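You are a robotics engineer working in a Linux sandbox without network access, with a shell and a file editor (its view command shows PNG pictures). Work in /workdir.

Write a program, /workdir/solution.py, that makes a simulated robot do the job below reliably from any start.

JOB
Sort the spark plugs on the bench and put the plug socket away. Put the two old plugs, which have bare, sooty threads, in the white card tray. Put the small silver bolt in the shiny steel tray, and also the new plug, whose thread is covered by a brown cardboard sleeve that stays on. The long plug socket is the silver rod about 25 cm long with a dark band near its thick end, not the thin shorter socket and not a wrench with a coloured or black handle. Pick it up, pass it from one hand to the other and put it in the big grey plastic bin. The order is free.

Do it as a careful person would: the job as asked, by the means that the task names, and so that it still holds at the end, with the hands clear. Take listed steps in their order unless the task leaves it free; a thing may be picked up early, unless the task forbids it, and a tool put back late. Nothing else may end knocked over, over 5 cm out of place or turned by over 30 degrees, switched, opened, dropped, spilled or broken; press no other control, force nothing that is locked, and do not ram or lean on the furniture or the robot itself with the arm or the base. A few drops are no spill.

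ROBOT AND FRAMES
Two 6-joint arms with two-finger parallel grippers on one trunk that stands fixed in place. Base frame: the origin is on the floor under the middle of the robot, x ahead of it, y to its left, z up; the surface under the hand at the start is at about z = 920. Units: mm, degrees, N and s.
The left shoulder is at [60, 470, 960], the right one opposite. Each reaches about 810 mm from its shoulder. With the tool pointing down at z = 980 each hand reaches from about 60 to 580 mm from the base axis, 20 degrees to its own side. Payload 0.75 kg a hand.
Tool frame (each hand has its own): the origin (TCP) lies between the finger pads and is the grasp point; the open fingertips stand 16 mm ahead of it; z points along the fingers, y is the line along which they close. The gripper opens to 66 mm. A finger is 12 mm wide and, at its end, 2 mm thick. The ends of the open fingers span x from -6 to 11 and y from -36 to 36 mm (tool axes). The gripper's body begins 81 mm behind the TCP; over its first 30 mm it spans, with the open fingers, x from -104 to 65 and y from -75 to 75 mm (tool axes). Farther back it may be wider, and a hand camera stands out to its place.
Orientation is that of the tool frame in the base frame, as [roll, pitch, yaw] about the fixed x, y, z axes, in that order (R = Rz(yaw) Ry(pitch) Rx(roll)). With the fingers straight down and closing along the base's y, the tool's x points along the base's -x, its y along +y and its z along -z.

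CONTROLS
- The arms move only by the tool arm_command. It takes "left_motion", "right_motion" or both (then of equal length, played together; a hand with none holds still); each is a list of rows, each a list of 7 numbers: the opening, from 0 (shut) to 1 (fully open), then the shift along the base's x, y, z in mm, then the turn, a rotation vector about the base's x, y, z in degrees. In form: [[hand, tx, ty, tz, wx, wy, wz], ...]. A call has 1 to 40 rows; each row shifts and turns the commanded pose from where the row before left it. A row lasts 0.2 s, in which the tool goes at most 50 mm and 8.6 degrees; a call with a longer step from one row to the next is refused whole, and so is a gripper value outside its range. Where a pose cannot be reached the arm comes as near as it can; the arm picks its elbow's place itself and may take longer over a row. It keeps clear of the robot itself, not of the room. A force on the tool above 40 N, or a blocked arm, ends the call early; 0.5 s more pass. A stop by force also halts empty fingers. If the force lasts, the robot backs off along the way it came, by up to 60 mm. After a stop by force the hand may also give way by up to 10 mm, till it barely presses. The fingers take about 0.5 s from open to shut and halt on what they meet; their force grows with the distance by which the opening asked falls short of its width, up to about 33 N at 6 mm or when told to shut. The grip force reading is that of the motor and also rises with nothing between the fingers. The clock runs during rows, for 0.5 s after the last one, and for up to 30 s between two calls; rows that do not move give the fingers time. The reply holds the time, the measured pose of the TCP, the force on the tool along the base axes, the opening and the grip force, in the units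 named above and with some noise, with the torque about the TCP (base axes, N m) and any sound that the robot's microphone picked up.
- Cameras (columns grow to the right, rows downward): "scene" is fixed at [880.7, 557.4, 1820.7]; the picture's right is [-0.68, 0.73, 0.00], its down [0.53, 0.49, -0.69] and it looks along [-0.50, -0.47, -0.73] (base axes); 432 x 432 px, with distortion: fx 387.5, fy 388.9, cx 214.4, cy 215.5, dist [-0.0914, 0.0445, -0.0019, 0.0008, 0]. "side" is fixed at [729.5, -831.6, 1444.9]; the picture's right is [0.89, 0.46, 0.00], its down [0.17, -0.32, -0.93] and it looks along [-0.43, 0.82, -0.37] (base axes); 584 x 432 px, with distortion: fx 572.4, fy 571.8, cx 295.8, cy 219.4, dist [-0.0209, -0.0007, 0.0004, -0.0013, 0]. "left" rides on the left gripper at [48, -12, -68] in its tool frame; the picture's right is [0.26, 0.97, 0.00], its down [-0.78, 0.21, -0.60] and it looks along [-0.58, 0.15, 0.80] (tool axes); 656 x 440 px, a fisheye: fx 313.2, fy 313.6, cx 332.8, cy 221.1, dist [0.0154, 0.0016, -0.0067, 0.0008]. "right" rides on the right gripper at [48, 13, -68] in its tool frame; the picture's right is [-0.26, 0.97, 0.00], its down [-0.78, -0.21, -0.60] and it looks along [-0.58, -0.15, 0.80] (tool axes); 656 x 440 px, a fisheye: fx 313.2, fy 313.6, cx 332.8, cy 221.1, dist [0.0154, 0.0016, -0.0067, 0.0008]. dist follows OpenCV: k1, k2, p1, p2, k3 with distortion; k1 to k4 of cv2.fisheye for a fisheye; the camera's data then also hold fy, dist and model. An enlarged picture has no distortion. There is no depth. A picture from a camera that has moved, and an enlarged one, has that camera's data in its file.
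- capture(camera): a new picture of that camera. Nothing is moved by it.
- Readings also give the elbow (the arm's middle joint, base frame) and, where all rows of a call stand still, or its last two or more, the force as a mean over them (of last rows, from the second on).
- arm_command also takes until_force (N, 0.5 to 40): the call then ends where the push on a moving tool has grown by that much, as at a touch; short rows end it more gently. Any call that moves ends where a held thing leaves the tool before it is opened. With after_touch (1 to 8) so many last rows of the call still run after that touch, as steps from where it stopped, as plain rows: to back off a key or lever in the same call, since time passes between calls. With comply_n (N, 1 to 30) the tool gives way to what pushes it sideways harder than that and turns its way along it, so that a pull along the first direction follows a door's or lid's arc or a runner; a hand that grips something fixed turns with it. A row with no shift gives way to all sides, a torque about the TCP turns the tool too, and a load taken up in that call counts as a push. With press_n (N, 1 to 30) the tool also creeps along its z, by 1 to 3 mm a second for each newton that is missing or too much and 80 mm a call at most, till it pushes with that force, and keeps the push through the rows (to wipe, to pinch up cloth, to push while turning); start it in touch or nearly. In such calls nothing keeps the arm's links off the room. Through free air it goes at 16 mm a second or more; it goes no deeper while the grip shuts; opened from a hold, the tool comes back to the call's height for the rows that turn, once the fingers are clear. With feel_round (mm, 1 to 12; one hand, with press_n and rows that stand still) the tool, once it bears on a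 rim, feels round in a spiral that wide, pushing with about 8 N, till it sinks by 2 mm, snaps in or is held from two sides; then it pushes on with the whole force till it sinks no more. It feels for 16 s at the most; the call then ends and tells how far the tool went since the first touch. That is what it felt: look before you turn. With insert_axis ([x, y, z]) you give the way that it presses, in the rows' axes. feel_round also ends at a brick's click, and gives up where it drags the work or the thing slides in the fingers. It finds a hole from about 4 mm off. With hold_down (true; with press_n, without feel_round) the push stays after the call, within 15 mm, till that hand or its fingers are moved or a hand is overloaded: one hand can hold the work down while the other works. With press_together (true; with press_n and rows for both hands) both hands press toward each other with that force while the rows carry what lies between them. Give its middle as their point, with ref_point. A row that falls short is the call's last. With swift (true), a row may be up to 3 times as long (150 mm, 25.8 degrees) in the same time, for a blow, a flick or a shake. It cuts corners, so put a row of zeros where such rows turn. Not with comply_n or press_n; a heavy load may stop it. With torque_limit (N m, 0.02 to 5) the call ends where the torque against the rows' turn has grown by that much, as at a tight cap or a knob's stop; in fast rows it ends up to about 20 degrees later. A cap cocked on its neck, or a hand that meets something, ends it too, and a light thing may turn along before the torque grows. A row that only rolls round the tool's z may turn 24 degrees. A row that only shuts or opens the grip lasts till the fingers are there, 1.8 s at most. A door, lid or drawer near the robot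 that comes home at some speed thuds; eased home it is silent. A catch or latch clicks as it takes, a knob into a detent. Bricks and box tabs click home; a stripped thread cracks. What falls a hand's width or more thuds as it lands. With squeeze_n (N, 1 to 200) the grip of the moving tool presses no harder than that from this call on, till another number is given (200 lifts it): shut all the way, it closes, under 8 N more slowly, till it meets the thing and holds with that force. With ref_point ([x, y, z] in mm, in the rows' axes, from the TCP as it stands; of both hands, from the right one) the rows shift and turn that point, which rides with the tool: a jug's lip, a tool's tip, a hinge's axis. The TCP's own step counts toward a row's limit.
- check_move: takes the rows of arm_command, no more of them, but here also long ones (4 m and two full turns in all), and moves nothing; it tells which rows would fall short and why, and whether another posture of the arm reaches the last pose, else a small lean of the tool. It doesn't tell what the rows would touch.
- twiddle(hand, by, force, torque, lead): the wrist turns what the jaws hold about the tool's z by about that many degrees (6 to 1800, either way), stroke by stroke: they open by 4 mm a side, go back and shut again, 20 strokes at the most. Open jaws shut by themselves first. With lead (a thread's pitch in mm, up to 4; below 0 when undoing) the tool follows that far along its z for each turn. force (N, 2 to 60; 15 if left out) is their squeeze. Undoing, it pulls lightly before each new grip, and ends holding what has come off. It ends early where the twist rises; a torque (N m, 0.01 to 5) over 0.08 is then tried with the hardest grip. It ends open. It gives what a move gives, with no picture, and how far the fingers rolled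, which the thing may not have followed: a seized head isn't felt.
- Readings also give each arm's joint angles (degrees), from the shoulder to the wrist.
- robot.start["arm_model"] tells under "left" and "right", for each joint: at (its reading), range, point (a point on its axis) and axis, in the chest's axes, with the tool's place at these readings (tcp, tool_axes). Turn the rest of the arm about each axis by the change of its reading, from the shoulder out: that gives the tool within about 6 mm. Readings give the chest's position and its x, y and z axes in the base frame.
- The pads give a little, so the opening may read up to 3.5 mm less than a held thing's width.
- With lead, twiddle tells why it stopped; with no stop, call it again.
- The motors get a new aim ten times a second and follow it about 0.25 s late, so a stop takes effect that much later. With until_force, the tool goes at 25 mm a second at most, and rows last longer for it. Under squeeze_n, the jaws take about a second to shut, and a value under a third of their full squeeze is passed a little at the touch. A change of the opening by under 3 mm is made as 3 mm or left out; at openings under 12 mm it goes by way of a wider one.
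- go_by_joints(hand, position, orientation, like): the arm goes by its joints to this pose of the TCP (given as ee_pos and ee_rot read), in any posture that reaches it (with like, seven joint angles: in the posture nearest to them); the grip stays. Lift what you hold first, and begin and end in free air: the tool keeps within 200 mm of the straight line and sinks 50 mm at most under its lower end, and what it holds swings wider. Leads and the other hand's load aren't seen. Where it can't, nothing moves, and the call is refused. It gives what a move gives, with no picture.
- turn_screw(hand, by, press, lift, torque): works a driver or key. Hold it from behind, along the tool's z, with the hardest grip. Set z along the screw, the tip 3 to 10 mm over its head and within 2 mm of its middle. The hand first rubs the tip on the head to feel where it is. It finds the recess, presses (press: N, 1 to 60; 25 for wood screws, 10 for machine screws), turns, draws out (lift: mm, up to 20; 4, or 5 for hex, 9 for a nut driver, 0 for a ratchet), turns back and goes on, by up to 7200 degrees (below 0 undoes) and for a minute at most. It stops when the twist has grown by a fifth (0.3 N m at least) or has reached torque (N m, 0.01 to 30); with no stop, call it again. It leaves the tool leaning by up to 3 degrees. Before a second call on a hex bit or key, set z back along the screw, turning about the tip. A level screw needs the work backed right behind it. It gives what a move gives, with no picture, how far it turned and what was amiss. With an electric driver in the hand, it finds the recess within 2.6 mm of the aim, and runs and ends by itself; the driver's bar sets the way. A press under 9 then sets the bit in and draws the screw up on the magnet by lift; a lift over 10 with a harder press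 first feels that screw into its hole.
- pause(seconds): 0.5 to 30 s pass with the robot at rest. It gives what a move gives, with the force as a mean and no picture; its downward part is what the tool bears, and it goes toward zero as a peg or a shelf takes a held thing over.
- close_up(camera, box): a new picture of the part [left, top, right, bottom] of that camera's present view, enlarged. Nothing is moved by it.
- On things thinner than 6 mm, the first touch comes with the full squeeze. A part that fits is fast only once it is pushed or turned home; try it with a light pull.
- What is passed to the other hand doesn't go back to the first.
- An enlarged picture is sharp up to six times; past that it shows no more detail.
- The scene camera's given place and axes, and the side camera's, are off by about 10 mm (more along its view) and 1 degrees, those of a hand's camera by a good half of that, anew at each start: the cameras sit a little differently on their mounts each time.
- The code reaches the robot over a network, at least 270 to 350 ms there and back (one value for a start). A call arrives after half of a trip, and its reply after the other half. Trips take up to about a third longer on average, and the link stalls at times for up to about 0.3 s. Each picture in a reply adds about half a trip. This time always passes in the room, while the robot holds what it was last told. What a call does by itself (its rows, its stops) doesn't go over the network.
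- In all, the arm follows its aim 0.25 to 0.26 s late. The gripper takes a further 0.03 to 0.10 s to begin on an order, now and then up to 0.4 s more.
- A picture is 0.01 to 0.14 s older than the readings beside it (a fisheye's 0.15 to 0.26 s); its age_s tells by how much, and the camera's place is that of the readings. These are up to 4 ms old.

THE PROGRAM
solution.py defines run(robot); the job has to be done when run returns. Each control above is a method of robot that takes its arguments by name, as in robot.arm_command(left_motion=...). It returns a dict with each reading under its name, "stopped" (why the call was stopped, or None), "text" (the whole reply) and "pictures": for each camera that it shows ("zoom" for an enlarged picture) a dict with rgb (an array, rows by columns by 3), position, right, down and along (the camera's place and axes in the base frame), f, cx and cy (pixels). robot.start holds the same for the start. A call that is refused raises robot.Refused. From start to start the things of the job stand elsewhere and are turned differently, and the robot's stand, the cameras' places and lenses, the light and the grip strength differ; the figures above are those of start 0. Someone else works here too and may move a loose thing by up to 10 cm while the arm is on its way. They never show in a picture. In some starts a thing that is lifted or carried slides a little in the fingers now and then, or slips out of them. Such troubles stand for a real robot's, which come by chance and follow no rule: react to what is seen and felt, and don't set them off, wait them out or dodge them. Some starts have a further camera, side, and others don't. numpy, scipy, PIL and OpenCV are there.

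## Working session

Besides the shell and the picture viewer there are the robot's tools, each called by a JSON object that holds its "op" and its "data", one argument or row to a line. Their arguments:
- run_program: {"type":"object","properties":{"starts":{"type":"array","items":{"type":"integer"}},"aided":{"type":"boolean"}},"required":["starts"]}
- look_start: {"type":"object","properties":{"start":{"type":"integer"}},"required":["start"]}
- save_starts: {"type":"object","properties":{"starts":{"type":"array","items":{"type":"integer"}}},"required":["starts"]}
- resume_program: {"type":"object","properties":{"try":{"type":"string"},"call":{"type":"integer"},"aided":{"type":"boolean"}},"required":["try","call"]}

Start 0 reads:
time: 0.0
left_ee_pos: [300.2, 469.9, 1158.2]
left_ee_rot: [-180.0, -0.4, 179.9]
left_ft_force: [-0.3, 0.1, -0.6]
left_moment: [0.01, -0.06, -0.03]
left_grip_width: 66.0
left_grasp_force: 0.1
left_joint angles: [-0.1, -19.3, 0.0, 90.9, 0.0, 108.9, -0.2]
left_elbow: [16.9, 470.0, 1262.9]
right_ee_pos: [300.5, -470.8, 1158.5]
right_ee_rot: [-179.9, -0.3, 180.0]
right_ft_force: [0.1, -0.8, -0.6]
right_moment: [0.0, 0.0, -0.01]
right_grip_width: 66.0
right_grasp_force: 0.0
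right_joint angles: [-0.1, -19.2, 0.0, 90.7, -0.1, 108.9, -0.2]
right_elbow: [17.1, -470.1, 1263.1]
chest position: [-0.0, -0.0, 959.9]
chest axes: [[1.0, 0.0, 0.0], [0.0, 1.0, 0.0], [0.0, 0.0, 1.0]]
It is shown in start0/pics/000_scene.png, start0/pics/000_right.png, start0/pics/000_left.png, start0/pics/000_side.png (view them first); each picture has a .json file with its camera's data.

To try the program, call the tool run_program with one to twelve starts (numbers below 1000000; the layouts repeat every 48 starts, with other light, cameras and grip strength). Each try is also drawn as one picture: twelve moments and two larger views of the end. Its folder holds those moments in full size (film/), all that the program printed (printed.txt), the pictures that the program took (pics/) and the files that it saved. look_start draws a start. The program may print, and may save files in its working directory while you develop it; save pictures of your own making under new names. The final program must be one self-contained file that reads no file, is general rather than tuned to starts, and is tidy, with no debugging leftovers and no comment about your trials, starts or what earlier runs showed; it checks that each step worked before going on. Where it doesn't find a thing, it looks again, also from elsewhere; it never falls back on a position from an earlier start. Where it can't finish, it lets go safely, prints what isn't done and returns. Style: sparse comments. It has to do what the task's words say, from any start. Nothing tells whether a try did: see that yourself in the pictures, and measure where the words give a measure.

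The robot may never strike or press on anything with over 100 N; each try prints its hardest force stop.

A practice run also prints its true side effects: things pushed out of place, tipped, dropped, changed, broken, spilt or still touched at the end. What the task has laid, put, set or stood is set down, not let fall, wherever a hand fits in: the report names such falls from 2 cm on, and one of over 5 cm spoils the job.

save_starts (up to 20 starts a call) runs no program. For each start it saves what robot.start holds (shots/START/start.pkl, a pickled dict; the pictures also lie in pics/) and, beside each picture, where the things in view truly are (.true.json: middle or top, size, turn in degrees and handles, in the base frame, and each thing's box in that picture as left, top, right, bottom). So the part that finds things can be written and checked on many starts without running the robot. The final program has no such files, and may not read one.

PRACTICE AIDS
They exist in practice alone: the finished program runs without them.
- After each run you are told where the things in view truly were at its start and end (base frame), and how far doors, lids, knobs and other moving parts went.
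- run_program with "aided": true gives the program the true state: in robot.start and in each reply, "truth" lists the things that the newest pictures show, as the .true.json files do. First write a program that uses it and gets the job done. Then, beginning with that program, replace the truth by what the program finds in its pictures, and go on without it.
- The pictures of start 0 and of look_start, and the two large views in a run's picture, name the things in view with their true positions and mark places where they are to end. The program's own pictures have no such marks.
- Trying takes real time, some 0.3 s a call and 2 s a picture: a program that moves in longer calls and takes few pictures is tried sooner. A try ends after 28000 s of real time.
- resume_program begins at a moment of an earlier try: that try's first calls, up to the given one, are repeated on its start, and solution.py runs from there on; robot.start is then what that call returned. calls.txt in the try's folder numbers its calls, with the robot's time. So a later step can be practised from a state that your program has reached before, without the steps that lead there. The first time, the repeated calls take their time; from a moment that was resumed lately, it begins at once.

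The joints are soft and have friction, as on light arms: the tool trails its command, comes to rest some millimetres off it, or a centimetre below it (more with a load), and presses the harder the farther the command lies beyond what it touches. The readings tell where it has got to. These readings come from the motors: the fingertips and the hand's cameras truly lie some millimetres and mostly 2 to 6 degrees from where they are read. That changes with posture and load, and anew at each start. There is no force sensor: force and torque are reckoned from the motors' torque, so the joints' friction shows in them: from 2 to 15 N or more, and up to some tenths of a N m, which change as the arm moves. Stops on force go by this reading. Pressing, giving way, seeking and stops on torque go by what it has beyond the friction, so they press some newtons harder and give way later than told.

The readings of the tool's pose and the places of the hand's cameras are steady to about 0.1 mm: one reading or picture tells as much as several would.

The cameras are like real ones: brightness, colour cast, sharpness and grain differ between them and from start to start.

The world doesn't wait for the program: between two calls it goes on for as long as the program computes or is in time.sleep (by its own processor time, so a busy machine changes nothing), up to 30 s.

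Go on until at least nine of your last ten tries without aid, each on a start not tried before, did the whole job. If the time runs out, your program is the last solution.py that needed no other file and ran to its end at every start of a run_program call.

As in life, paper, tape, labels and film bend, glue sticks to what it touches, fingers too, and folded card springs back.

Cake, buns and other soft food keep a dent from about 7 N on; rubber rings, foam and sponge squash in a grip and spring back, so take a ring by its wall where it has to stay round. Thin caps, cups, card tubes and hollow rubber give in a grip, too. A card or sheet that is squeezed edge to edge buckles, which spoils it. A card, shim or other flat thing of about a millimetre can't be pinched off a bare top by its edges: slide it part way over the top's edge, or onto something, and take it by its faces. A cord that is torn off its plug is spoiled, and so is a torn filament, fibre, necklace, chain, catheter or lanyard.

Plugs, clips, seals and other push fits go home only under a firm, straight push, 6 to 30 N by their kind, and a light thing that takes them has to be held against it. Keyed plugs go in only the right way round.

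```bash
cd /workdir; ls -laR . | head -50; cat start0/pics/*.json; nproc; free -g; python3 -c "import sys; print(sys.version)"; pip list 2>/dev/null
```

```text
.:
total 16
drwxr-xr-x  4 agent agent 4096 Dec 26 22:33 .
drwxr-xr-x 22 root  root  4096 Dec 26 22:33 ..
drwxr-xr-x  2 agent agent 4096 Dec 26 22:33 pics
drwxr-xr-x  3 agent agent 4096 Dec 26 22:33 start0

./pics:
total 8
drwxr-xr-x 2 agent agent 4096 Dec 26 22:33 .
drwxr-xr-x 4 agent agent 4096 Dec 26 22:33 ..

./start0:
total 12
drwxr-xr-x 3 agent agent 4096 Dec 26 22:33 .
drwxr-xr-x 4 agent agent 4096 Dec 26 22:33 ..
drwxr-xr-x 2 agent agent 4096 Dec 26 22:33 pics

./start0/pics:
total 1520
drwxr-xr-x 2 agent agent   4096 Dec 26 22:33 .
drwxr-xr-x 3 agent agent   4096 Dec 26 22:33 ..
-rw-r--r-- 1 agent agent    272 Jan  1  1970 000_left.json
-rw-r--r-- 1 agent agent 437867 Jan  1  1970 000_left.png
-rw-r--r-- 1 agent agent    274 Jan  1  1970 000_right.json
-rw-r--r-- 1 agent agent 360757 Jan  1  1970 000_right.png
-rw-r--r-- 1 agent agent    275 Jan  1  1970 000_scene.json
-rw-r--r-- 1 agent agent 335833 Jan  1  1970 000_scene.png
-rw-r--r-- 1 agent agent    276 Jan  1  1970 000_side.json
-rw-r--r-- 1 agent agent 392056 Jan  1  1970 000_side.png
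{"position": [254.5, 457.7, 1227.0], "right": [-0.2544, 0.9671, 0.0018], "down": [0.7803, 0.2042, 0.5912], "along": [0.5714, 0.1518, -0.8066], "f": 313.2, "cx": 332.8, "cy": 221.1, "fy": 313.6, "dist": [0.0154, 0.0016, -0.0067, 0.0008], "model": "fisheye", "age_s": 0.182}{"position": [252.9, -457.0, 1226.5], "right": [0.2551, 0.9669, -0.0023], "down": [0.779, -0.2041, 0.5929], "along": [0.5728, -0.1531, -0.8053], "f": 313.2, "cx": 332.8, "cy": 221.1, "fy": 313.6, "dist": [0.0154, 0.0016, -0.0067, 0.0008], "model": "fisheye", "age_s": 0.237}{"position": [880.7, 557.4, 1820.7], "right": [-0.6801, 0.7331, 0.0], "down": [0.5317, 0.4933, -0.6885], "along": [-0.5047, -0.4682, -0.7253], "f": 387.5, "cx": 214.4, "cy": 215.5, "fy": 388.9, "dist": [-0.0914, 0.0445, -0.0019, 0.0008, 0], "model": "radial", "age_s": 0.018}{"position": [729.5, -831.6, 1444.9], "right": [0.8862, 0.4634, 0.0], "down": [0.1699, -0.3249, -0.9304], "along": [-0.4311, 0.8245, -0.3666], "f": 572.4, "cx": 295.8, "cy": 219.4, "fy": 571.8, "dist": [-0.0209, -0.0007, 0.0004, -0.0013, 0], "model": "radial", "age_s": 0.013}2
               total        used        free      shared  buff/cache   available
Mem:               3           0           3           0           0           3
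Swap:              0           0           0
3.13.15 (main, Aug  5 2026, 12:25:43) [GCC 15.3.0]
```

View /workdir/start0/pics/000_scene.png

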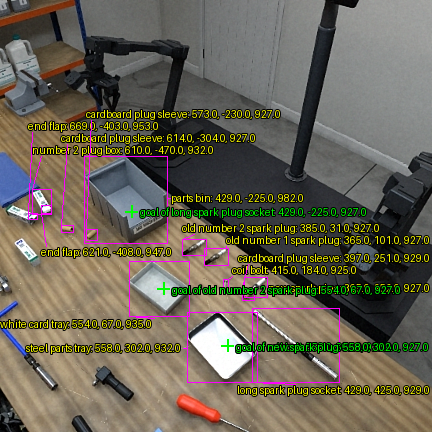

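View /workdir/start0/pics/000_right.png

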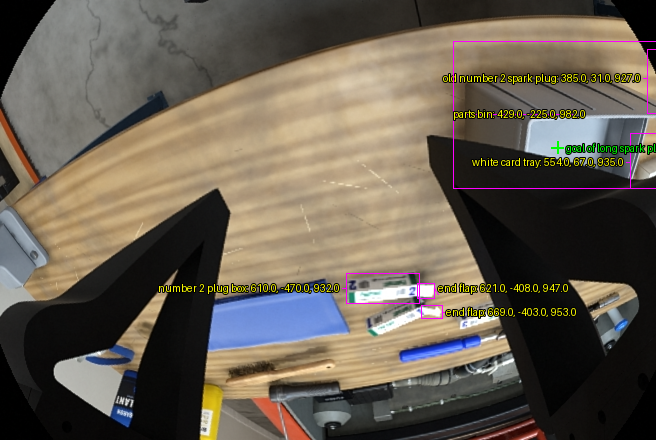

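View /workdir/start0/pics/000_left.png

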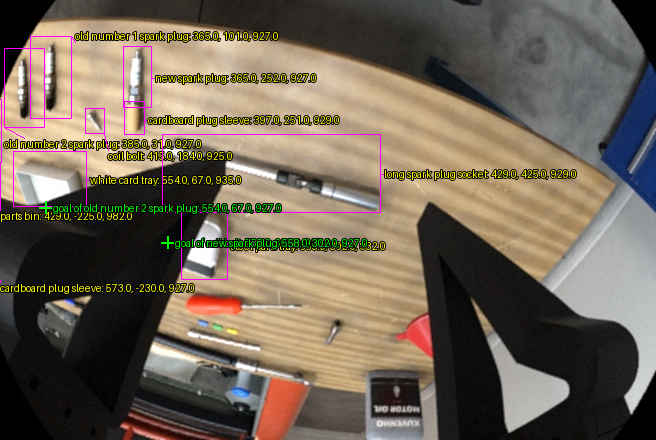

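View /workdir/start0/pics/000_side.png

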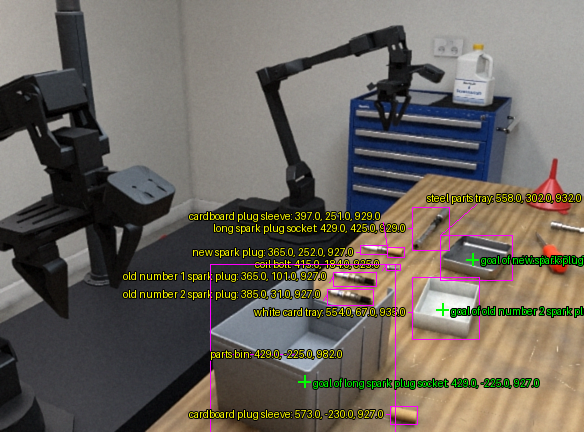

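{"op": "save_starts", "data": {
  "starts": [0,1,2,3,4,5,6,7,8,9,10,11,12,13,14,15,16,17,18,19]
}}

```text
shots/0: start.pkl, pics/000_scene.true.json, pics/000_right.true.json, pics/000_left.true.json, pics/000_side.true.json
shots/1: start.pkl, pics/000_scene.true.json, pics/000_right.true.json, pics/000_left.true.json, pics/000_side.true.json
shots/2: start.pkl, pics/000_scene.true.json, pics/000_right.true.json, pics/000_left.true.json, pics/000_side.true.json
shots/3: start.pkl, pics/000_scene.true.json, pics/000_right.true.json, pics/000_left.true.json, pics/000_side.true.json
shots/4: start.pkl, pics/000_scene.true.json, pics/000_right.true.json, pics/000_left.true.json, pics/000_side.true.json
shots/5: start.pkl, pics/000_scene.true.json, pics/000_right.true.json, pics/000_left.true.json, pics/000_side.true.json
shots/6: start.pkl, pics/000_scene.true.json, pics/000_right.true.json, pics/000_left.true.json, pics/000_side.true.json
shots/7: start.pkl, pics/000_scene.true.json, pics/000_right.true.json, pics/000_left.true.json, pics/000_side.true.json
shots/8: start.pkl, pics/000_scene.true.json, pics/000_right.true.json, pics/000_left.true.json, pics/000_side.true.json
shots/9: start.pkl, pics/000_scene.true.json, pics/000_right.true.json, pics/000_left.true.json, pics/000_side.true.json
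shots/10: start.pkl, pics/000_scene.true.json, pics/000_right.true.json, pics/000_left.true.json, pics/000_side.true.json
shots/11: start.pkl, pics/000_scene.true.json, pics/000_right.true.json, pics/000_left.true.json, pics/000_side.true.json
shots/12: start.pkl, pics/000_scene.true.json, pics/000_right.true.json, pics/000_left.true.json, pics/000_side.true.json
shots/13: start.pkl, pics/000_scene.true.json, pics/000_right.true.json, pics/000_left.true.json, pics/000_side.true.json
shots/14: start.pkl, pics/000_scene.true.json, pics/000_right.true.json, pics/000_left.true.json, pics/000_side.true.json
shots/15: start.pkl, pics/000_scene.true.json, pics/000_right.true.json, pics/000_left.true.json, pics/000_side.true.json
shots/16: start.pkl, pics/000_scene.true.json, pics/000_right.true.json, pics/000_left.true.json, pics/000_side.true.json
shots/17: start.pkl, pics/000_scene.true.json, pics/000_right.true.json, pics/000_left.true.json, pics/000_side.true.json
shots/18: start.pkl, pics/000_scene.true.json, pics/000_right.true.json, pics/000_left.true.json, pics/000_side.true.json
shots/19: start.pkl, pics/000_scene.true.json, pics/000_right.true.json, pics/000_left.true.json, pics/000_side.true.json
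```

```bash
cd /workdir; ls -R shots/0 shots/1; cat shots/0/pics/000_scene.true.json; echo; python3 -c "
import pickle
s=pickle.load(open('shots/0/start.pkl','rb'))
for k,v in s.items():
    if k=='pictures':
        for c,p in v.items(): print(c,{a:(b if a!='rgb' else b.shape) for a,b in p.items()})
    else: print(k,':',v)
"; python3 -c "
import numpy, scipy, cv2, PIL; print(numpy.__version__, scipy.__version__, cv2.__version__, PIL.__version__)"; python3 -c "help('modules')" 2>/dev/null | head -120; which gcc g++ cc
```

```text
shots/0:
pics
start.pkl

shots/0/pics:
000_left.json
000_left.png
000_left.true.json
000_right.json
000_right.png
000_right.true.json
000_scene.json
000_scene.png
000_scene.true.json
000_side.json
000_side.png
000_side.true.json

shots/1:
pics
start.pkl

shots/1/pics:
000_left.json
000_left.png
000_left.true.json
000_right.json
000_right.png
000_right.true.json
000_scene.json
000_scene.png
000_scene.true.json
000_side.json
000_side.png
000_side.true.json
{"time_s": 0.0, "things": [{"name": "old number 1 spark plug", "centre": [365.0, 101.0, 927.0], "size": [16.0, 15.0, 92.0], "yaw": -90.0, "tilt": 92, "foot_top_z": [914.0, 940.0], "box": [204, 248, 228, 265]}, {"name": "white card tray", "centre": [554.0, 67.0, 935.0], "size": [140.0, 90.0, 30.0], "yaw": -85.0, "tilt": 0, "foot_top_z": [920.0, 950.0], "box": [129, 261, 189, 316]}, {"name": "old number 2 spark plug", "centre": [385.0, 31.0, 927.0], "size": [16.0, 15.0, 92.0], "yaw": -90.0, "tilt": 92, "foot_top_z": [914.0, 940.0], "box": [182, 239, 206, 255]}, {"name": "coil bolt", "centre": [415.0, 184.0, 925.0], "size": [12.0, 12.0, 27.0], "yaw": -90.0, "tilt": 81, "foot_top_z": [916.0, 934.0], "box": [223, 279, 228, 289]}, {"name": "steel parts tray", "centre": [558.0, 302.0, 932.0], "size":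 [150.0, 110.0, 25.0], "yaw": -96.0, "tilt": 0, "foot_top_z": [920.0, 945.0], "box": [187, 312, 257, 382]}, {"name": "new spark plug", "centre": [365.0, 252.0, 927.0], "size": [16.0, 15.0, 92.0], "yaw": -87.0, "tilt": 92, "foot_top_z": [914.0, 940.0], "box": [244, 277, 267, 297]}, {"name": "long spark plug socket", "centre": [429.0, 425.0, 929.0], "size": [20.0, 19.0, 250.0], "yaw": 0.0, "tilt": 90, "foot_top_z": [916.0, 943.0], "box": [252, 308, 339, 382]}, {"name": "parts bin", "centre": [429.0, -225.0, 982.0], "size": [150.0, 235.0, 125.0], "yaw": 174.0, "tilt": 0, "foot_top_z": [920.0, 1045.0], "handles": [[440.0, -111.0, 985.0]], "box": [84, 156, 167, 243]}, {"name": "cardboard plug sleeve", "centre": [397.0, 251.0, 929.0], "size": [16.0, 16.0, 33.0], "yaw": -87.0, "tilt": 92, "foot_top_z": [917.0, 940.0], "box": [242, 288, 254, 300]}, {"name": "number 2 plug box", "centre": [610.0, -470.0, 932.0], "size": [100.0, 25.0, 25.0], "yaw": 80.0, "tilt": 0, "foot_top_z": [920.0, 945.0], "box": [32, 189, 51, 214]}, {"name": "end flap", "centre": [621.0, -408.0, 947.0], "handles": [[622.0, -400.0, 949.0]], "moves": "turns", "axis": [0.98, -0.17, 0.0], "pivot": [619.0, -420.0, 945.0], "now": 100.0, "shut_open": [0.0, 170.0], "box": [41, 205, 51, 213]}, {"name": "cardboard plug sleeve", "centre": [614.0, -304.0, 927.0], "size": [16.0, 16.0, 33.0], "yaw": -150.0, "tilt": 90, "foot_top_z": [917.0, 938.0], "box": [61, 225, 73, 232]}, {"name": "end flap", "centre": [669.0, -403.0, 953.0], "handles": [[667.0, -398.0, 959.0]], "moves": "turns", "axis": [0.94, 0.34, 0.0], "pivot": [673.0, -413.0, 945.0], "now": 130.0, "shut_open": [0.0, 170.0], "box": [28, 213, 37, 219]}, {"name": "cardboard plug sleeve", "centre": [573.0, -230.0, 927.0], "size": [16.0, 16.0, 33.0], "yaw": -80.0, "tilt":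 90, "foot_top_z": [917.0, 938.0], "box": [86, 229, 97, 240]}]}
stopped : None
text : time: 0.0
left_ee_pos: [300.2, 469.9, 1158.2]
left_ee_rot: [-180.0, -0.4, 179.9]
left_ft_force: [-0.3, 0.1, -0.6]
left_moment: [0.01, -0.06, -0.03]
left_grip_width: 66.0
left_grasp_force: 0.1
left_joint angles: [-0.1, -19.3, 0.0, 90.9, 0.0, 108.9, -0.2]
left_elbow: [16.9, 470.0, 1262.9]
right_ee_pos: [300.5, -470.8, 1158.5]
right_ee_rot: [-179.9, -0.3, 180.0]
right_ft_force: [0.1, -0.8, -0.6]
right_moment: [0.0, 0.0, -0.01]
right_grip_width: 66.0
right_grasp_force: 0.0
right_joint angles: [-0.1, -19.2, 0.0, 90.7, -0.1, 108.9, -0.2]
right_elbow: [17.1, -470.1, 1263.1]
chest position: [-0.0, -0.0, 959.9]
chest axes: [[1.0, 0.0, 0.0], [0.0, 1.0, 0.0], [0.0, 0.0, 1.0]]
time : 0.0
left_ee_pos : [300.2, 469.9, 1158.2]
left_ee_rot : [-180.0, -0.4, 179.9]
left_ft_force : [-0.3, 0.1, -0.6]
left_moment : [0.01, -0.06, -0.03]
left_grip_width : 66.0
left_grasp_force : 0.1
left_joint angles : [-0.1, -19.3, 0.0, 90.9, 0.0, 108.9, -0.2]
left_elbow : [16.9, 470.0, 1262.9]
right_ee_pos : [300.5, -470.8, 1158.5]
right_ee_rot : [-179.9, -0.3, 180.0]
right_ft_force : [0.1, -0.8, -0.6]
right_moment : [0.0, 0.0, -0.01]
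right_grip_width : 66.0
right_grasp_force : 0.0
right_joint angles : [-0.1, -19.2, 0.0, 90.7, -0.1, 108.9, -0.2]
right_elbow : [17.1, -470.1, 1263.1]
chest position : [-0.0, -0.0, 959.9]
chest axes : [[1.0, 0.0, 0.0], [0.0, 1.0, 0.0], [0.0, 0.0, 1.0]]
scene {'position': array([ 880.7,  557.4, 1820.7]), 'right': array([-0.6801,  0.7331,  0.    ]), 'down': array([ 0.5317,  0.4933, -0.6885]), 'along': array([-0.5047, -0.4682, -0.7253]), 'f': 387.5, 'cx': 214.4, 'cy': 215.5, 'fy': 388.9, 'dist': array([-0.0914,  0.0445, -0.0019,  0.0008,  0.    ]), 'model': 'radial', 'age_s': 0.018, 'rgb': (432, 432, 3)}
right {'position': array([ 252.9, -457. , 1226.5]), 'right': array([ 0.2551,  0.9669, -0.0023]), 'down': array([ 0.779 , -0.2041,  0.5929]), 'along': array([ 0.5728, -0.1531, -0.8053]), 'f': 313.2, 'cx': 332.8, 'cy': 221.1, 'fy': 313.6, 'dist': array([ 0.0154,  0.0016, -0.0067,  0.0008]), 'model': 'fisheye', 'age_s': 0.237, 'rgb': (440, 656, 3)}
left {'position': array([ 254.5,  457.7, 1227. ]), 'right': array([-0.2544,  0.9671,  0.0018]), 'down': array([0.7803, 0.2042, 0.5912]), 'along': array([ 0.5714,  0.1518, -0.8066]), 'f': 313.2, 'cx': 332.8, 'cy': 221.1, 'fy': 313.6, 'dist': array([ 0.0154,  0.0016, -0.0067,  0.0008]), 'model': 'fisheye', 'age_s': 0.182, 'rgb': (440, 656, 3)}
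side {'position': array([ 729.5, -831.6, 1444.9]), 'right': array([0.8862, 0.4634, 0.    ]), 'down': array([ 0.1699, -0.3249, -0.9304]), 'along': array([-0.4311,  0.8245, -0.3666]), 'f': 572.4, 'cx': 295.8, 'cy': 219.4, 'fy': 571.8, 'dist': array([-0.0209, -0.0007,  0.0004, -0.0013,  0.    ]), 'model': 'radial', 'age_s': 0.013, 'rgb': (432, 584, 3)}
arm_model : {'left': {'at': [-0.08, -19.33, 0.0, 90.86, 0.03, 108.91, -0.23], 'range': [[-175.0, 175.0], [-104.0, 70.0], [0.0, 0.0], [2.0, 178.0], [-175.0, 175.0], [-105.0, 126.0], [-175.0, 175.0]], 'point': [[60.0, 470.0, -48.0], [60.0, 470.0, 0.0], [60.0, 470.0, 0.0], [16.9, 469.9, 302.8], [206.6, 470.2, 366.2], [301.4, 470.3, 397.8], [300.6, 470.3, 293.1]], 'axis': [[0.0, 0.0, -1.0], [-0.0014, 1.0, 0.0], [0.0, 0.0, 0.0], [-0.0014, 1.0, 0.0], [-0.9485, -0.0013, -0.3168], [-0.0012, 1.0, -0.0005], [0.0076, 0.0005, 1.0]], 'slides': [False, False, False, False, False, False, False], 'tcp': [300.0, 470.2, 198.1], 'tool_axes': [[-1.0, 0.002, 0.0068], [0.002, 1.0, -0.0006], [-0.0068, -0.0005, -1.0]]}, 'right': {'at': [-0.09, -19.24, 0.0, 90.71, -0.09, 108.86, -0.16], 'range': [[-175.0, 175.0], [-104.0, 70.0], [0.0, 0.0], [2.0, 178.0], [-175.0, 175.0], [-105.0, 126.0], [-175.0, 175.0]], 'point': [[60.0, -470.0, -48.1], [60.0, -470.0, 0.0], [60.0, -470.0, 0.0], [17.3, -469.9, 302.9], [207.0, -470.2, 366.4], [301.8, -470.4, 398.2], [301.2, -470.5, 293.5]], 'axis': [[0.0, 0.0, 1.0], [0.0015, 1.0, 0.0], [0.0, 0.0, 0.0], [0.0015, 1.0, 0.0], [0.9481, -0.0014, 0.3179], [0.002, 1.0, -0.0015], [-0.0056, -0.0014, -1.0]], 'slides': [False, False, False, False, False, False, False], 'tcp': [300.7, -470.7, 198.5], 'tool_axes': [[-1.0, -0.0001, 0.0048], [-0.0001, 1.0, -0.0014], [-0.0048, -0.0014, -1.0]]}}
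2.3.5 1.16.1 4.12.0 12.3.0

Please wait a moment while I gather a list of all available modules...

OpenGL              _stat               fcntl               readline
PIL                 _statistics         filecmp             reprlib
__future__          _string             fileinput           resource
__hello__           _strptime           fnmatch             rlcompleter
__phello__          _struct             fractions           robot_link
_abc                _suggestions        fsspec              runpy
_aix_support        _symtable           ftplib              sched
_android_support    _sysconfig          functools           scipy
_apple_support      _sysconfigdata__linux_x86_64-linux-gnu gc                  secrets
_ast                _testbuffer         genericpath         select
_asyncio            _testcapi           getopt              selectors
_bisect             _testclinic         getpass             shelve
_blake2             _testclinic_limited gettext             shlex
_bz2                _testexternalinspection glfw                shutil
_codecs             _testimportmultiple glob                signal
_codecs_cn          _testinternalcapi   graphlib            site
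_codecs_hk          _testlimitedcapi    grp                 smtplib
_codecs_iso2022     _testmultiphase     gzip                socket
_codecs_jp          _testsinglephase    hashlib             socketserver
_codecs_kr          _thread             heapq               sqlite3
_codecs_tw          _threading_local    hmac                sre_compile
_collections        _tokenize           html                sre_constants
_collections_abc    _tracemalloc        http                sre_parse
_colorize           _typing             idlelib             ssl
_compat_pickle      _uuid               imaplib             stat
_compression        _warnings           importlib           statistics
_contextvars        _weakref            importlib_resources string
_csv                _weakrefset         inspect             stringprep
_ctypes             _xxtestfuzz         io                  struct
_ctypes_test        _zoneinfo           ipaddress           subprocess
_curses             abc                 itertools           symtable
_curses_panel       absl                json                sys
_datetime           antigravity         keyword             sysconfig
_dbm                argparse            linecache           syslog
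_decimal            array               locale              tabnanny
_elementtree        ast                 logging             tarfile
_functools          asyncio             lzma                tempfile
_gdbm               atexit              mailbox             termios
_hashlib            base64              marshal             test
_heapq              bdb                 math                textwrap
_imp                binascii            mimetypes           this
_interpchannels     bisect              mmap                threading
_interpqueues       builtins            modulefinder        time
_interpreters       bz2                 mujoco              timeit
_io                 cProfile            multiprocessing     tkinter
_ios_support        calendar            netrc               token
_json               cmath               ntpath              tokenize
_locale             cmd                 nturl2path          tomllib
_lsprof             code                numbers             trace
_lzma               codecs              numpy               traceback
_markupbase         codeop              opcode              tracemalloc
_md5                collections         operator            tty
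_multibytecodec     colorsys            optparse            turtle
_multiprocessing    compileall          os                  turtledemo
_opcode             concurrent          pathlib             types
_opcode_metadata    configparser        pdb                 typing
_operator           contextlib          pickle              typing_extensions
_osx_support        contextvars         pickletools         unicodedata
_pickle             copy                pkgutil             unittest
_posixshmem         copyreg             platform            urllib
_posixsubprocess    csv                 plistlib            uuid
_py_abc             ctypes              poplib              venv
_pydatetime         curses              posix               warnings
_pydecimal          cv2                 posixpath           wave
_pyio               dataclasses         pprint              weakref
_pylong             datetime            profile             webbrowser
_pyrepl             dbm                 pstats              wsgiref
_queue              decimal             pty                 xml
_random             difflib             pwd                 xmlrpc
_sha1               dis                 py_compile          xxlimited
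_sha2               doctest             pyclbr              xxlimited_35
_sha3               email               pydoc               xxsubtype
_signal             encodings           pydoc_data          zipapp
_sitebuiltins       ensurepip           pyexpat             zipfile
_socket             enum                queue               zipimport
_sqlite3            errno               quopri              zipp
_sre                etils               random              zlib
_ssl                faulthandler        re                  zoneinfo

Enter any module name to get more help.  Or, type "modules spam" to search
for modules whose name or summary contain the string "spam".
which: no gcc in (/usr/local/sbin:/usr/local/bin:/usr/sbin:/usr/bin:/sbin:/bin)
which: no g++ in (/usr/local/sbin:/usr/local/bin:/usr/sbin:/usr/bin:/sbin:/bin)
which: no cc in (/usr/local/sbin:/usr/local/bin:/usr/sbin:/usr/bin:/sbin:/bin)
```

{"op": "save_starts", "data": {
  "starts": [20,21,22,23,24,25,26,27,28,29,30,31,32,33,34,35,36,37,38,39]
}}

```text
shots/20: start.pkl, pics/000_scene.true.json, pics/000_right.true.json, pics/000_left.true.json, pics/000_side.true.json
shots/21: start.pkl, pics/000_scene.true.json, pics/000_right.true.json, pics/000_left.true.json, pics/000_side.true.json
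shots/22: start.pkl, pics/000_scene.true.json, pics/000_right.true.json, pics/000_left.true.json, pics/000_side.true.json
shots/23: start.pkl, pics/000_scene.true.json, pics/000_right.true.json, pics/000_left.true.json, pics/000_side.true.json
shots/24: start.pkl, pics/000_scene.true.json, pics/000_right.true.json, pics/000_left.true.json, pics/000_side.true.json
shots/25: start.pkl, pics/000_scene.true.json, pics/000_right.true.json, pics/000_left.true.json, pics/000_side.true.json
shots/26: start.pkl, pics/000_scene.true.json, pics/000_right.true.json, pics/000_left.true.json, pics/000_side.true.json
shots/27: start.pkl, pics/000_scene.true.json, pics/000_right.true.json, pics/000_left.true.json, pics/000_side.true.json
shots/28: start.pkl, pics/000_scene.true.json, pics/000_right.true.json, pics/000_left.true.json, pics/000_side.true.json
shots/29: start.pkl, pics/000_scene.true.json, pics/000_right.true.json, pics/000_left.true.json, pics/000_side.true.json
shots/30: start.pkl, pics/000_scene.true.json, pics/000_right.true.json, pics/000_left.true.json, pics/000_side.true.json
shots/31: start.pkl, pics/000_scene.true.json, pics/000_right.true.json, pics/000_left.true.json, pics/000_side.true.json
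shots/32: start.pkl, pics/000_scene.true.json, pics/000_right.true.json, pics/000_left.true.json, pics/000_side.true.json
shots/33: start.pkl, pics/000_scene.true.json, pics/000_right.true.json, pics/000_left.true.json, pics/000_side.true.json
shots/34: start.pkl, pics/000_scene.true.json, pics/000_right.true.json, pics/000_left.true.json, pics/000_side.true.json
shots/35: start.pkl, pics/000_scene.true.json, pics/000_right.true.json, pics/000_left.true.json, pics/000_side.true.json
shots/36: start.pkl, pics/000_scene.true.json, pics/000_right.true.json, pics/000_left.true.json, pics/000_side.true.json
shots/37: start.pkl, pics/000_scene.true.json, pics/000_right.true.json, pics/000_left.true.json, pics/000_side.true.json
shots/38: start.pkl, pics/000_scene.true.json, pics/000_right.true.json, pics/000_left.true.json, pics/000_side.true.json
shots/39: start.pkl, pics/000_scene.true.json, pics/000_right.true.json, pics/000_left.true.json, pics/000_side.true.json
```

```bash
cd /workdir; mkdir -p dev; cat > dev/common.py <<'E'
import pickle, json, glob, numpy as np, cv2, os
def load(s):
    return pickle.load(open(f'/workdir/shots/{s}/start.pkl','rb'))
def truth(s):
    out=[];seen=set()
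    for f in sorted(glob.glob(f'/workdir/shots/{s}/pics/*.true.json')):
        for t in json.load(open(f))['things']:
            k=(t['name'],tuple(t['centre']))
            if k not in seen:
                seen.add(k); out.append(t)
    return out
def starts():
    return sorted(int(os.path.basename(d)) for d in glob.glob('/workdir/shots/*'))
E
cd dev; python3 -c "
from common import *
import collections
D=collections.defaultdict(list)
for s in starts():
    st=load(s)
    print(s, {c:(p['rgb'].shape[:2],np.round(p['position']).tolist(),p['f']) for c,p in st['pictures'].items() if c in('scene','side')}, st['chest position'], st['left_ee_pos'])
    for t in truth(s):
        D[t['name']].append((s,t))
for n in D:
    print(n,len(D[n]))
    if 'flap' in n: continue
    A=np.array([t['centre']+[t.get('yaw',0)] for s,t in D[n]])
    print('  ',A.min(0),A.max(0), set(tuple(t.get('size',[])) for s,t in D[n]))
"
```

```text
0 {'scene': ((432, 432), [881.0, 557.0, 1821.0], 387.5), 'side': ((432, 584), [730.0, -832.0, 1445.0], 572.4)} [-0.0, -0.0, 959.9] [300.2, 469.9, 1158.2]
1 {'scene': ((432, 432), [644.0, -738.0, 1694.0], 466.9), 'side': ((432, 584), [746.0, 900.0, 1464.0], 426.5)} [0.1, -0.2, 960.1] [300.2, 469.7, 1158.5]
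2 {'scene': ((432, 432), [1270.0, 76.0, 1624.0], 355.5), 'side': ((432, 584), [1076.0, 693.0, 1302.0], 486.9)} [-0.2, -0.1, 960.1] [300.2, 469.9, 1158.0]
3 {'scene': ((432, 432), [1004.0, 980.0, 1857.0], 519.8), 'side': ((432, 584), [1517.0, 686.0, 1409.0], 572.4)} [-0.1, -0.0, 960.1] [300.7, 470.4, 1157.7]
4 {'scene': ((432, 432), [1081.0, 542.0, 1695.0], 380.0), 'side': ((432, 584), [1288.0, -167.0, 1519.0], 433.9)} [0.1, 0.1, 959.9] [274.1, 316.0, 1233.4]
5 {'scene': ((432, 432), [635.0, -672.0, 1771.0], 445.0), 'side': ((432, 584), [919.0, 852.0, 1384.0], 493.1)} [-0.0, 0.0, 960.0] [271.3, 319.2, 1233.9]
6 {'scene': ((432, 432), [821.0, 812.0, 1623.0], 394.0), 'side': ((432, 584), [1285.0, -70.0, 1455.0], 445.6)} [0.1, -0.1, 960.1] [289.7, 341.5, 1233.8]
7 {'scene': ((432, 432), [1182.0, -17.0, 1730.0], 337.3), 'side': ((432, 584), [1185.0, 560.0, 1342.0], 531.7)} [-0.1, -0.2, 959.9] [300.4, 470.2, 1158.0]
8 {'scene': ((432, 432), [348.0, -562.0, 1885.0], 358.1), 'side': ((432, 584), [1136.0, 475.0, 1494.0], 453.5)} [0.0, 0.0, 960.0] [300.3, 469.6, 1157.9]
9 {'scene': ((432, 432), [627.0, -651.0, 1815.0], 474.5), 'side': ((432, 584), [980.0, 849.0, 1370.0], 500.9)} [0.0, 0.1, 959.9] [279.1, 311.6, 1233.4]
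10 {'scene': ((432, 432), [648.0, 692.0, 1841.0], 352.9), 'side': ((432, 584), [1331.0, 232.0, 1318.0], 470.6)} [0.0, -0.2, 959.8] [300.4, 470.6, 1157.9]
11 {'scene': ((432, 432), [1192.0, 266.0, 1663.0], 340.9), 'side': ((432, 584), [962.0, 791.0, 1415.0], 487.1)} [0.1, -0.1, 960.0] [304.1, 288.4, 1232.5]
12 {'scene': ((432, 432), [329.0, -689.0, 1793.0], 393.6), 'side': ((432, 584), [1262.0, 976.0, 1434.0], 572.4)} [0.0, -0.1, 960.0] [300.0, 469.8, 1158.5]
13 {'scene': ((432, 432), [767.0, 760.0, 1623.0], 373.8), 'side': ((432, 584), [1308.0, -64.0, 1388.0], 473.9)} [0.0, 0.1, 960.1] [300.5, 469.9, 1157.6]
14 {'scene': ((432, 432), [780.0, -381.0, 1960.0], 392.5), 'side': ((432, 584), [634.0, 1022.0, 1345.0], 442.8)} [-0.0, 0.1, 960.0] [304.6, 287.1, 1232.2]
15 {'scene': ((432, 432), [1177.0, 274.0, 1638.0], 334.9), 'side': ((432, 584), [977.0, -1028.0, 1656.0], 572.4)} [-0.1, 0.0, 960.0] [300.7, 470.4, 1158.4]
16 {'scene': ((432, 432), [370.0, -576.0, 1923.0], 426.0), 'side': ((432, 584), [1178.0, 463.0, 1402.0], 495.8)} [-0.1, -0.1, 960.2] [283.0, 308.5, 1233.2]
17 {'scene': ((432, 432), [664.0, -533.0, 1902.0], 402.2), 'side': ((432, 584), [1220.0, 378.0, 1532.0], 516.2)} [-0.2, -0.1, 959.9] [300.6, 469.9, 1157.9]
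18 {'scene': ((432, 432), [938.0, 212.0, 1942.0], 353.7), 'side': ((432, 584), [1219.0, 509.0, 1351.0], 516.6)} [-0.0, -0.1, 960.0] [298.9, 293.0, 1233.3]
19 {'scene': ((432, 432), [433.0, -772.0, 1668.0], 396.6), 'side': ((432, 584), [1242.0, 227.0, 1408.0], 435.1)} [0.1, -0.1, 959.9] [300.3, 470.0, 1158.0]
20 {'scene': ((432, 432), [1159.0, 206.0, 1738.0], 356.9), 'side': ((432, 584), [464.0, 897.0, 1538.0], 385.8)} [0.0, 0.1, 960.1] [300.5, 470.3, 1158.9]
21 {'scene': ((432, 432), [230.0, -606.0, 1875.0], 439.7), 'side': ((432, 584), [1196.0, -467.0, 1296.0], 464.1)} [-0.1, -0.1, 960.2] [300.4, 469.7, 1158.2]
22 {'scene': ((432, 432), [333.0, 692.0, 1766.0], 339.2), 'side': ((432, 584), [1205.0, -459.0, 1505.0], 491.7)} [0.1, 0.0, 960.0] [300.0, 469.8, 1158.2]
23 {'scene': ((432, 432), [913.0, -324.0, 1864.0], 399.4), 'side': ((432, 584), [-561.0, 399.0, 1342.0], 479.9)} [-0.2, 0.0, 959.9] [300.4, 469.9, 1158.4]
24 {'scene': ((432, 432), [1219.0, -297.0, 1626.0], 331.0), 'side': ((432, 584), [1305.0, 356.0, 1377.0], 508.3)} [-0.1, 0.2, 959.9] [300.4, 470.4, 1158.0]
25 {'scene': ((432, 432), [86.0, -552.0, 1888.0], 519.8), 'side': ((432, 584), [1317.0, 113.0, 1434.0], 466.0)} [-0.1, 0.1, 960.1] [300.5, 470.3, 1158.5]
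26 {'scene': ((432, 432), [1172.0, -109.0, 1763.0], 329.3), 'side': ((432, 584), [592.0, 880.0, 1447.0], 410.2)} [0.1, -0.1, 959.8] [300.4, 469.8, 1158.0]
27 {'scene': ((432, 432), [1111.0, -222.0, 1664.0], 332.6), 'side': ((432, 584), [1116.0, 481.0, 1435.0], 458.2)} [-0.2, -0.0, 960.1] [300.2, 469.8, 1158.2]
28 {'scene': ((432, 432), [587.0, -709.0, 1758.0], 465.4), 'side': ((432, 584), [1231.0, -412.0, 1337.0], 457.7)} [-0.0, 0.2, 960.0] [300.2, 469.6, 1158.1]
29 {'scene': ((432, 432), [622.0, 717.0, 1825.0], 341.1), 'side': ((432, 584), [-443.0, 431.0, 1538.0], 548.9)} [-0.0, 0.1, 960.0] [300.5, 469.7, 1158.1]
30 {'scene': ((432, 432), [615.0, -747.0, 1976.0], 376.5), 'side': ((432, 584), [1317.0, -454.0, 1526.0], 427.8)} [-0.0, -0.0, 960.1] [299.9, 470.3, 1158.5]
31 {'scene': ((432, 432), [1064.0, 170.0, 1741.0], 327.7), 'side': ((432, 584), [842.0, 798.0, 1354.0], 486.6)} [0.1, -0.2, 960.1] [300.5, 469.7, 1158.5]
32 {'scene': ((432, 432), [1336.0, 408.0, 2052.0], 453.0), 'side': ((432, 584), [1382.0, 885.0, 1561.0], 572.4)} [0.0, 0.2, 960.1] [305.2, 287.2, 1232.0]
33 {'scene': ((432, 432), [506.0, -550.0, 1918.0], 498.1), 'side': ((432, 584), [1223.0, -68.0, 1534.0], 455.6)} [-0.1, 0.0, 960.0] [297.2, 295.2, 1233.9]
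34 {'scene': ((432, 432), [1202.0, 476.0, 1634.0], 363.7), 'side': ((432, 584), [1320.0, -234.0, 1488.0], 455.4)} [-0.1, 0.0, 959.9] [300.6, 470.5, 1158.2]
35 {'scene': ((432, 432), [719.0, -359.0, 1878.0], 424.3), 'side': ((432, 584), [1181.0, 47.0, 1417.0], 448.2)} [-0.2, 0.0, 960.0] [300.3, 470.0, 1157.5]
36 {'scene': ((432, 432), [1183.0, -29.0, 1744.0], 339.6), 'side': ((432, 584), [1471.0, 694.0, 1562.0], 572.4)} [0.1, 0.1, 960.1] [300.3, 469.5, 1158.4]
37 {'scene': ((432, 432), [968.0, 618.0, 1675.0], 399.5), 'side': ((432, 584), [1187.0, -555.0, 1332.0], 494.3)} [0.0, -0.1, 959.9] [300.5, 470.4, 1157.2]
38 {'scene': ((432, 432), [926.0, 272.0, 1938.0], 366.2), 'side': ((432, 584), [969.0, 725.0, 1547.0], 481.7)} [-0.0, 0.1, 959.9] [300.4, 470.6, 1158.1]
39 {'scene': ((432, 432), [306.0, 607.0, 1842.0], 338.1), 'side': ((432, 584), [1354.0, 154.0, 1377.0], 479.0)} [0.2, -0.3, 959.9] [300.2, 469.6, 1157.8]
old number 1 spark plug 40
   [ 315. -299.  927.  -90.] [465. 151. 927. -90.] {(16.0, 15.0, 92.0)}
white card tray 40
   [ 456. -282.  935. -175.] [650. 204. 935. 175.] {(140.0, 90.0, 30.0)}
old number 2 spark plug 40
   [ 335. -369.  927.  -90.] [485.  81. 927. -90.] {(16.0, 15.0, 92.0)}
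coil bolt 40
   [ 365. -216.  925.  -90.] [515. 234. 925. -90.] {(12.0, 12.0, 27.0)}
steel parts tray 40
   [ 472.  -15.  932. -175.] [664. 475. 932. 100.] {(150.0, 110.0, 25.0)}
new spark plug 40
   [ 315. -148.  927.  -87.] [465. 302. 927. -87.] {(16.0, 15.0, 92.0)}
long spark plug socket 40
   [379.  25. 929.   0.] [529. 475. 929.   0.] {(20.0, 19.0, 250.0)}
parts bin 40
   [ 346. -598.  982. -179.] [550. -82. 982. 178.] {(150.0, 235.0, 125.0)}
cardboard plug sleeve 98
   [ 347. -454.  927. -150.] [664. 301. 929. -80.] {(16.0, 16.0, 33.0)}
number 2 plug box 32
   [ 560. -620.  932.   80.] [ 660. -420.  932.   80.] {(100.0, 25.0, 25.0)}
end flap 59
blue rag 8
   [ 595. -685.  926.    0.] [ 645. -635.  926.    0.] {()}
number 1 plug box 7
   [ 640. -610.  932.  110.] [ 640. -410.  932.  110.] {(100.0, 25.0, 25.0)}
funnel 4
   [610. 350. 982. -50.] [660. 650. 982. -50.] {(135.0, 115.0, 125.0)}
red screwdriver 1
   [635. 415. 933. -31.] [635. 415. 933. -31.] {(30.0, 30.0, 201.0)}
short extension bar 2
   [665. 429. 928. -90.] [665. 529. 928. -90.] {(18.0, 18.0, 75.0)}
```

```bash
cd /workdir/dev; python3 -c "
from common import *
for k in range(2):
    ims=[cv2.resize(load(s)['pictures']['scene']['rgb'],(432,432)) for s in range(k*12,k*12+12)]
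    M=np.vstack([np.hstack(ims[i*4:i*4+4]) for i in range(3)])
    cv2.imwrite(f'm{k}.png',M[...,::-1])
"
```

```text
(no output)
```

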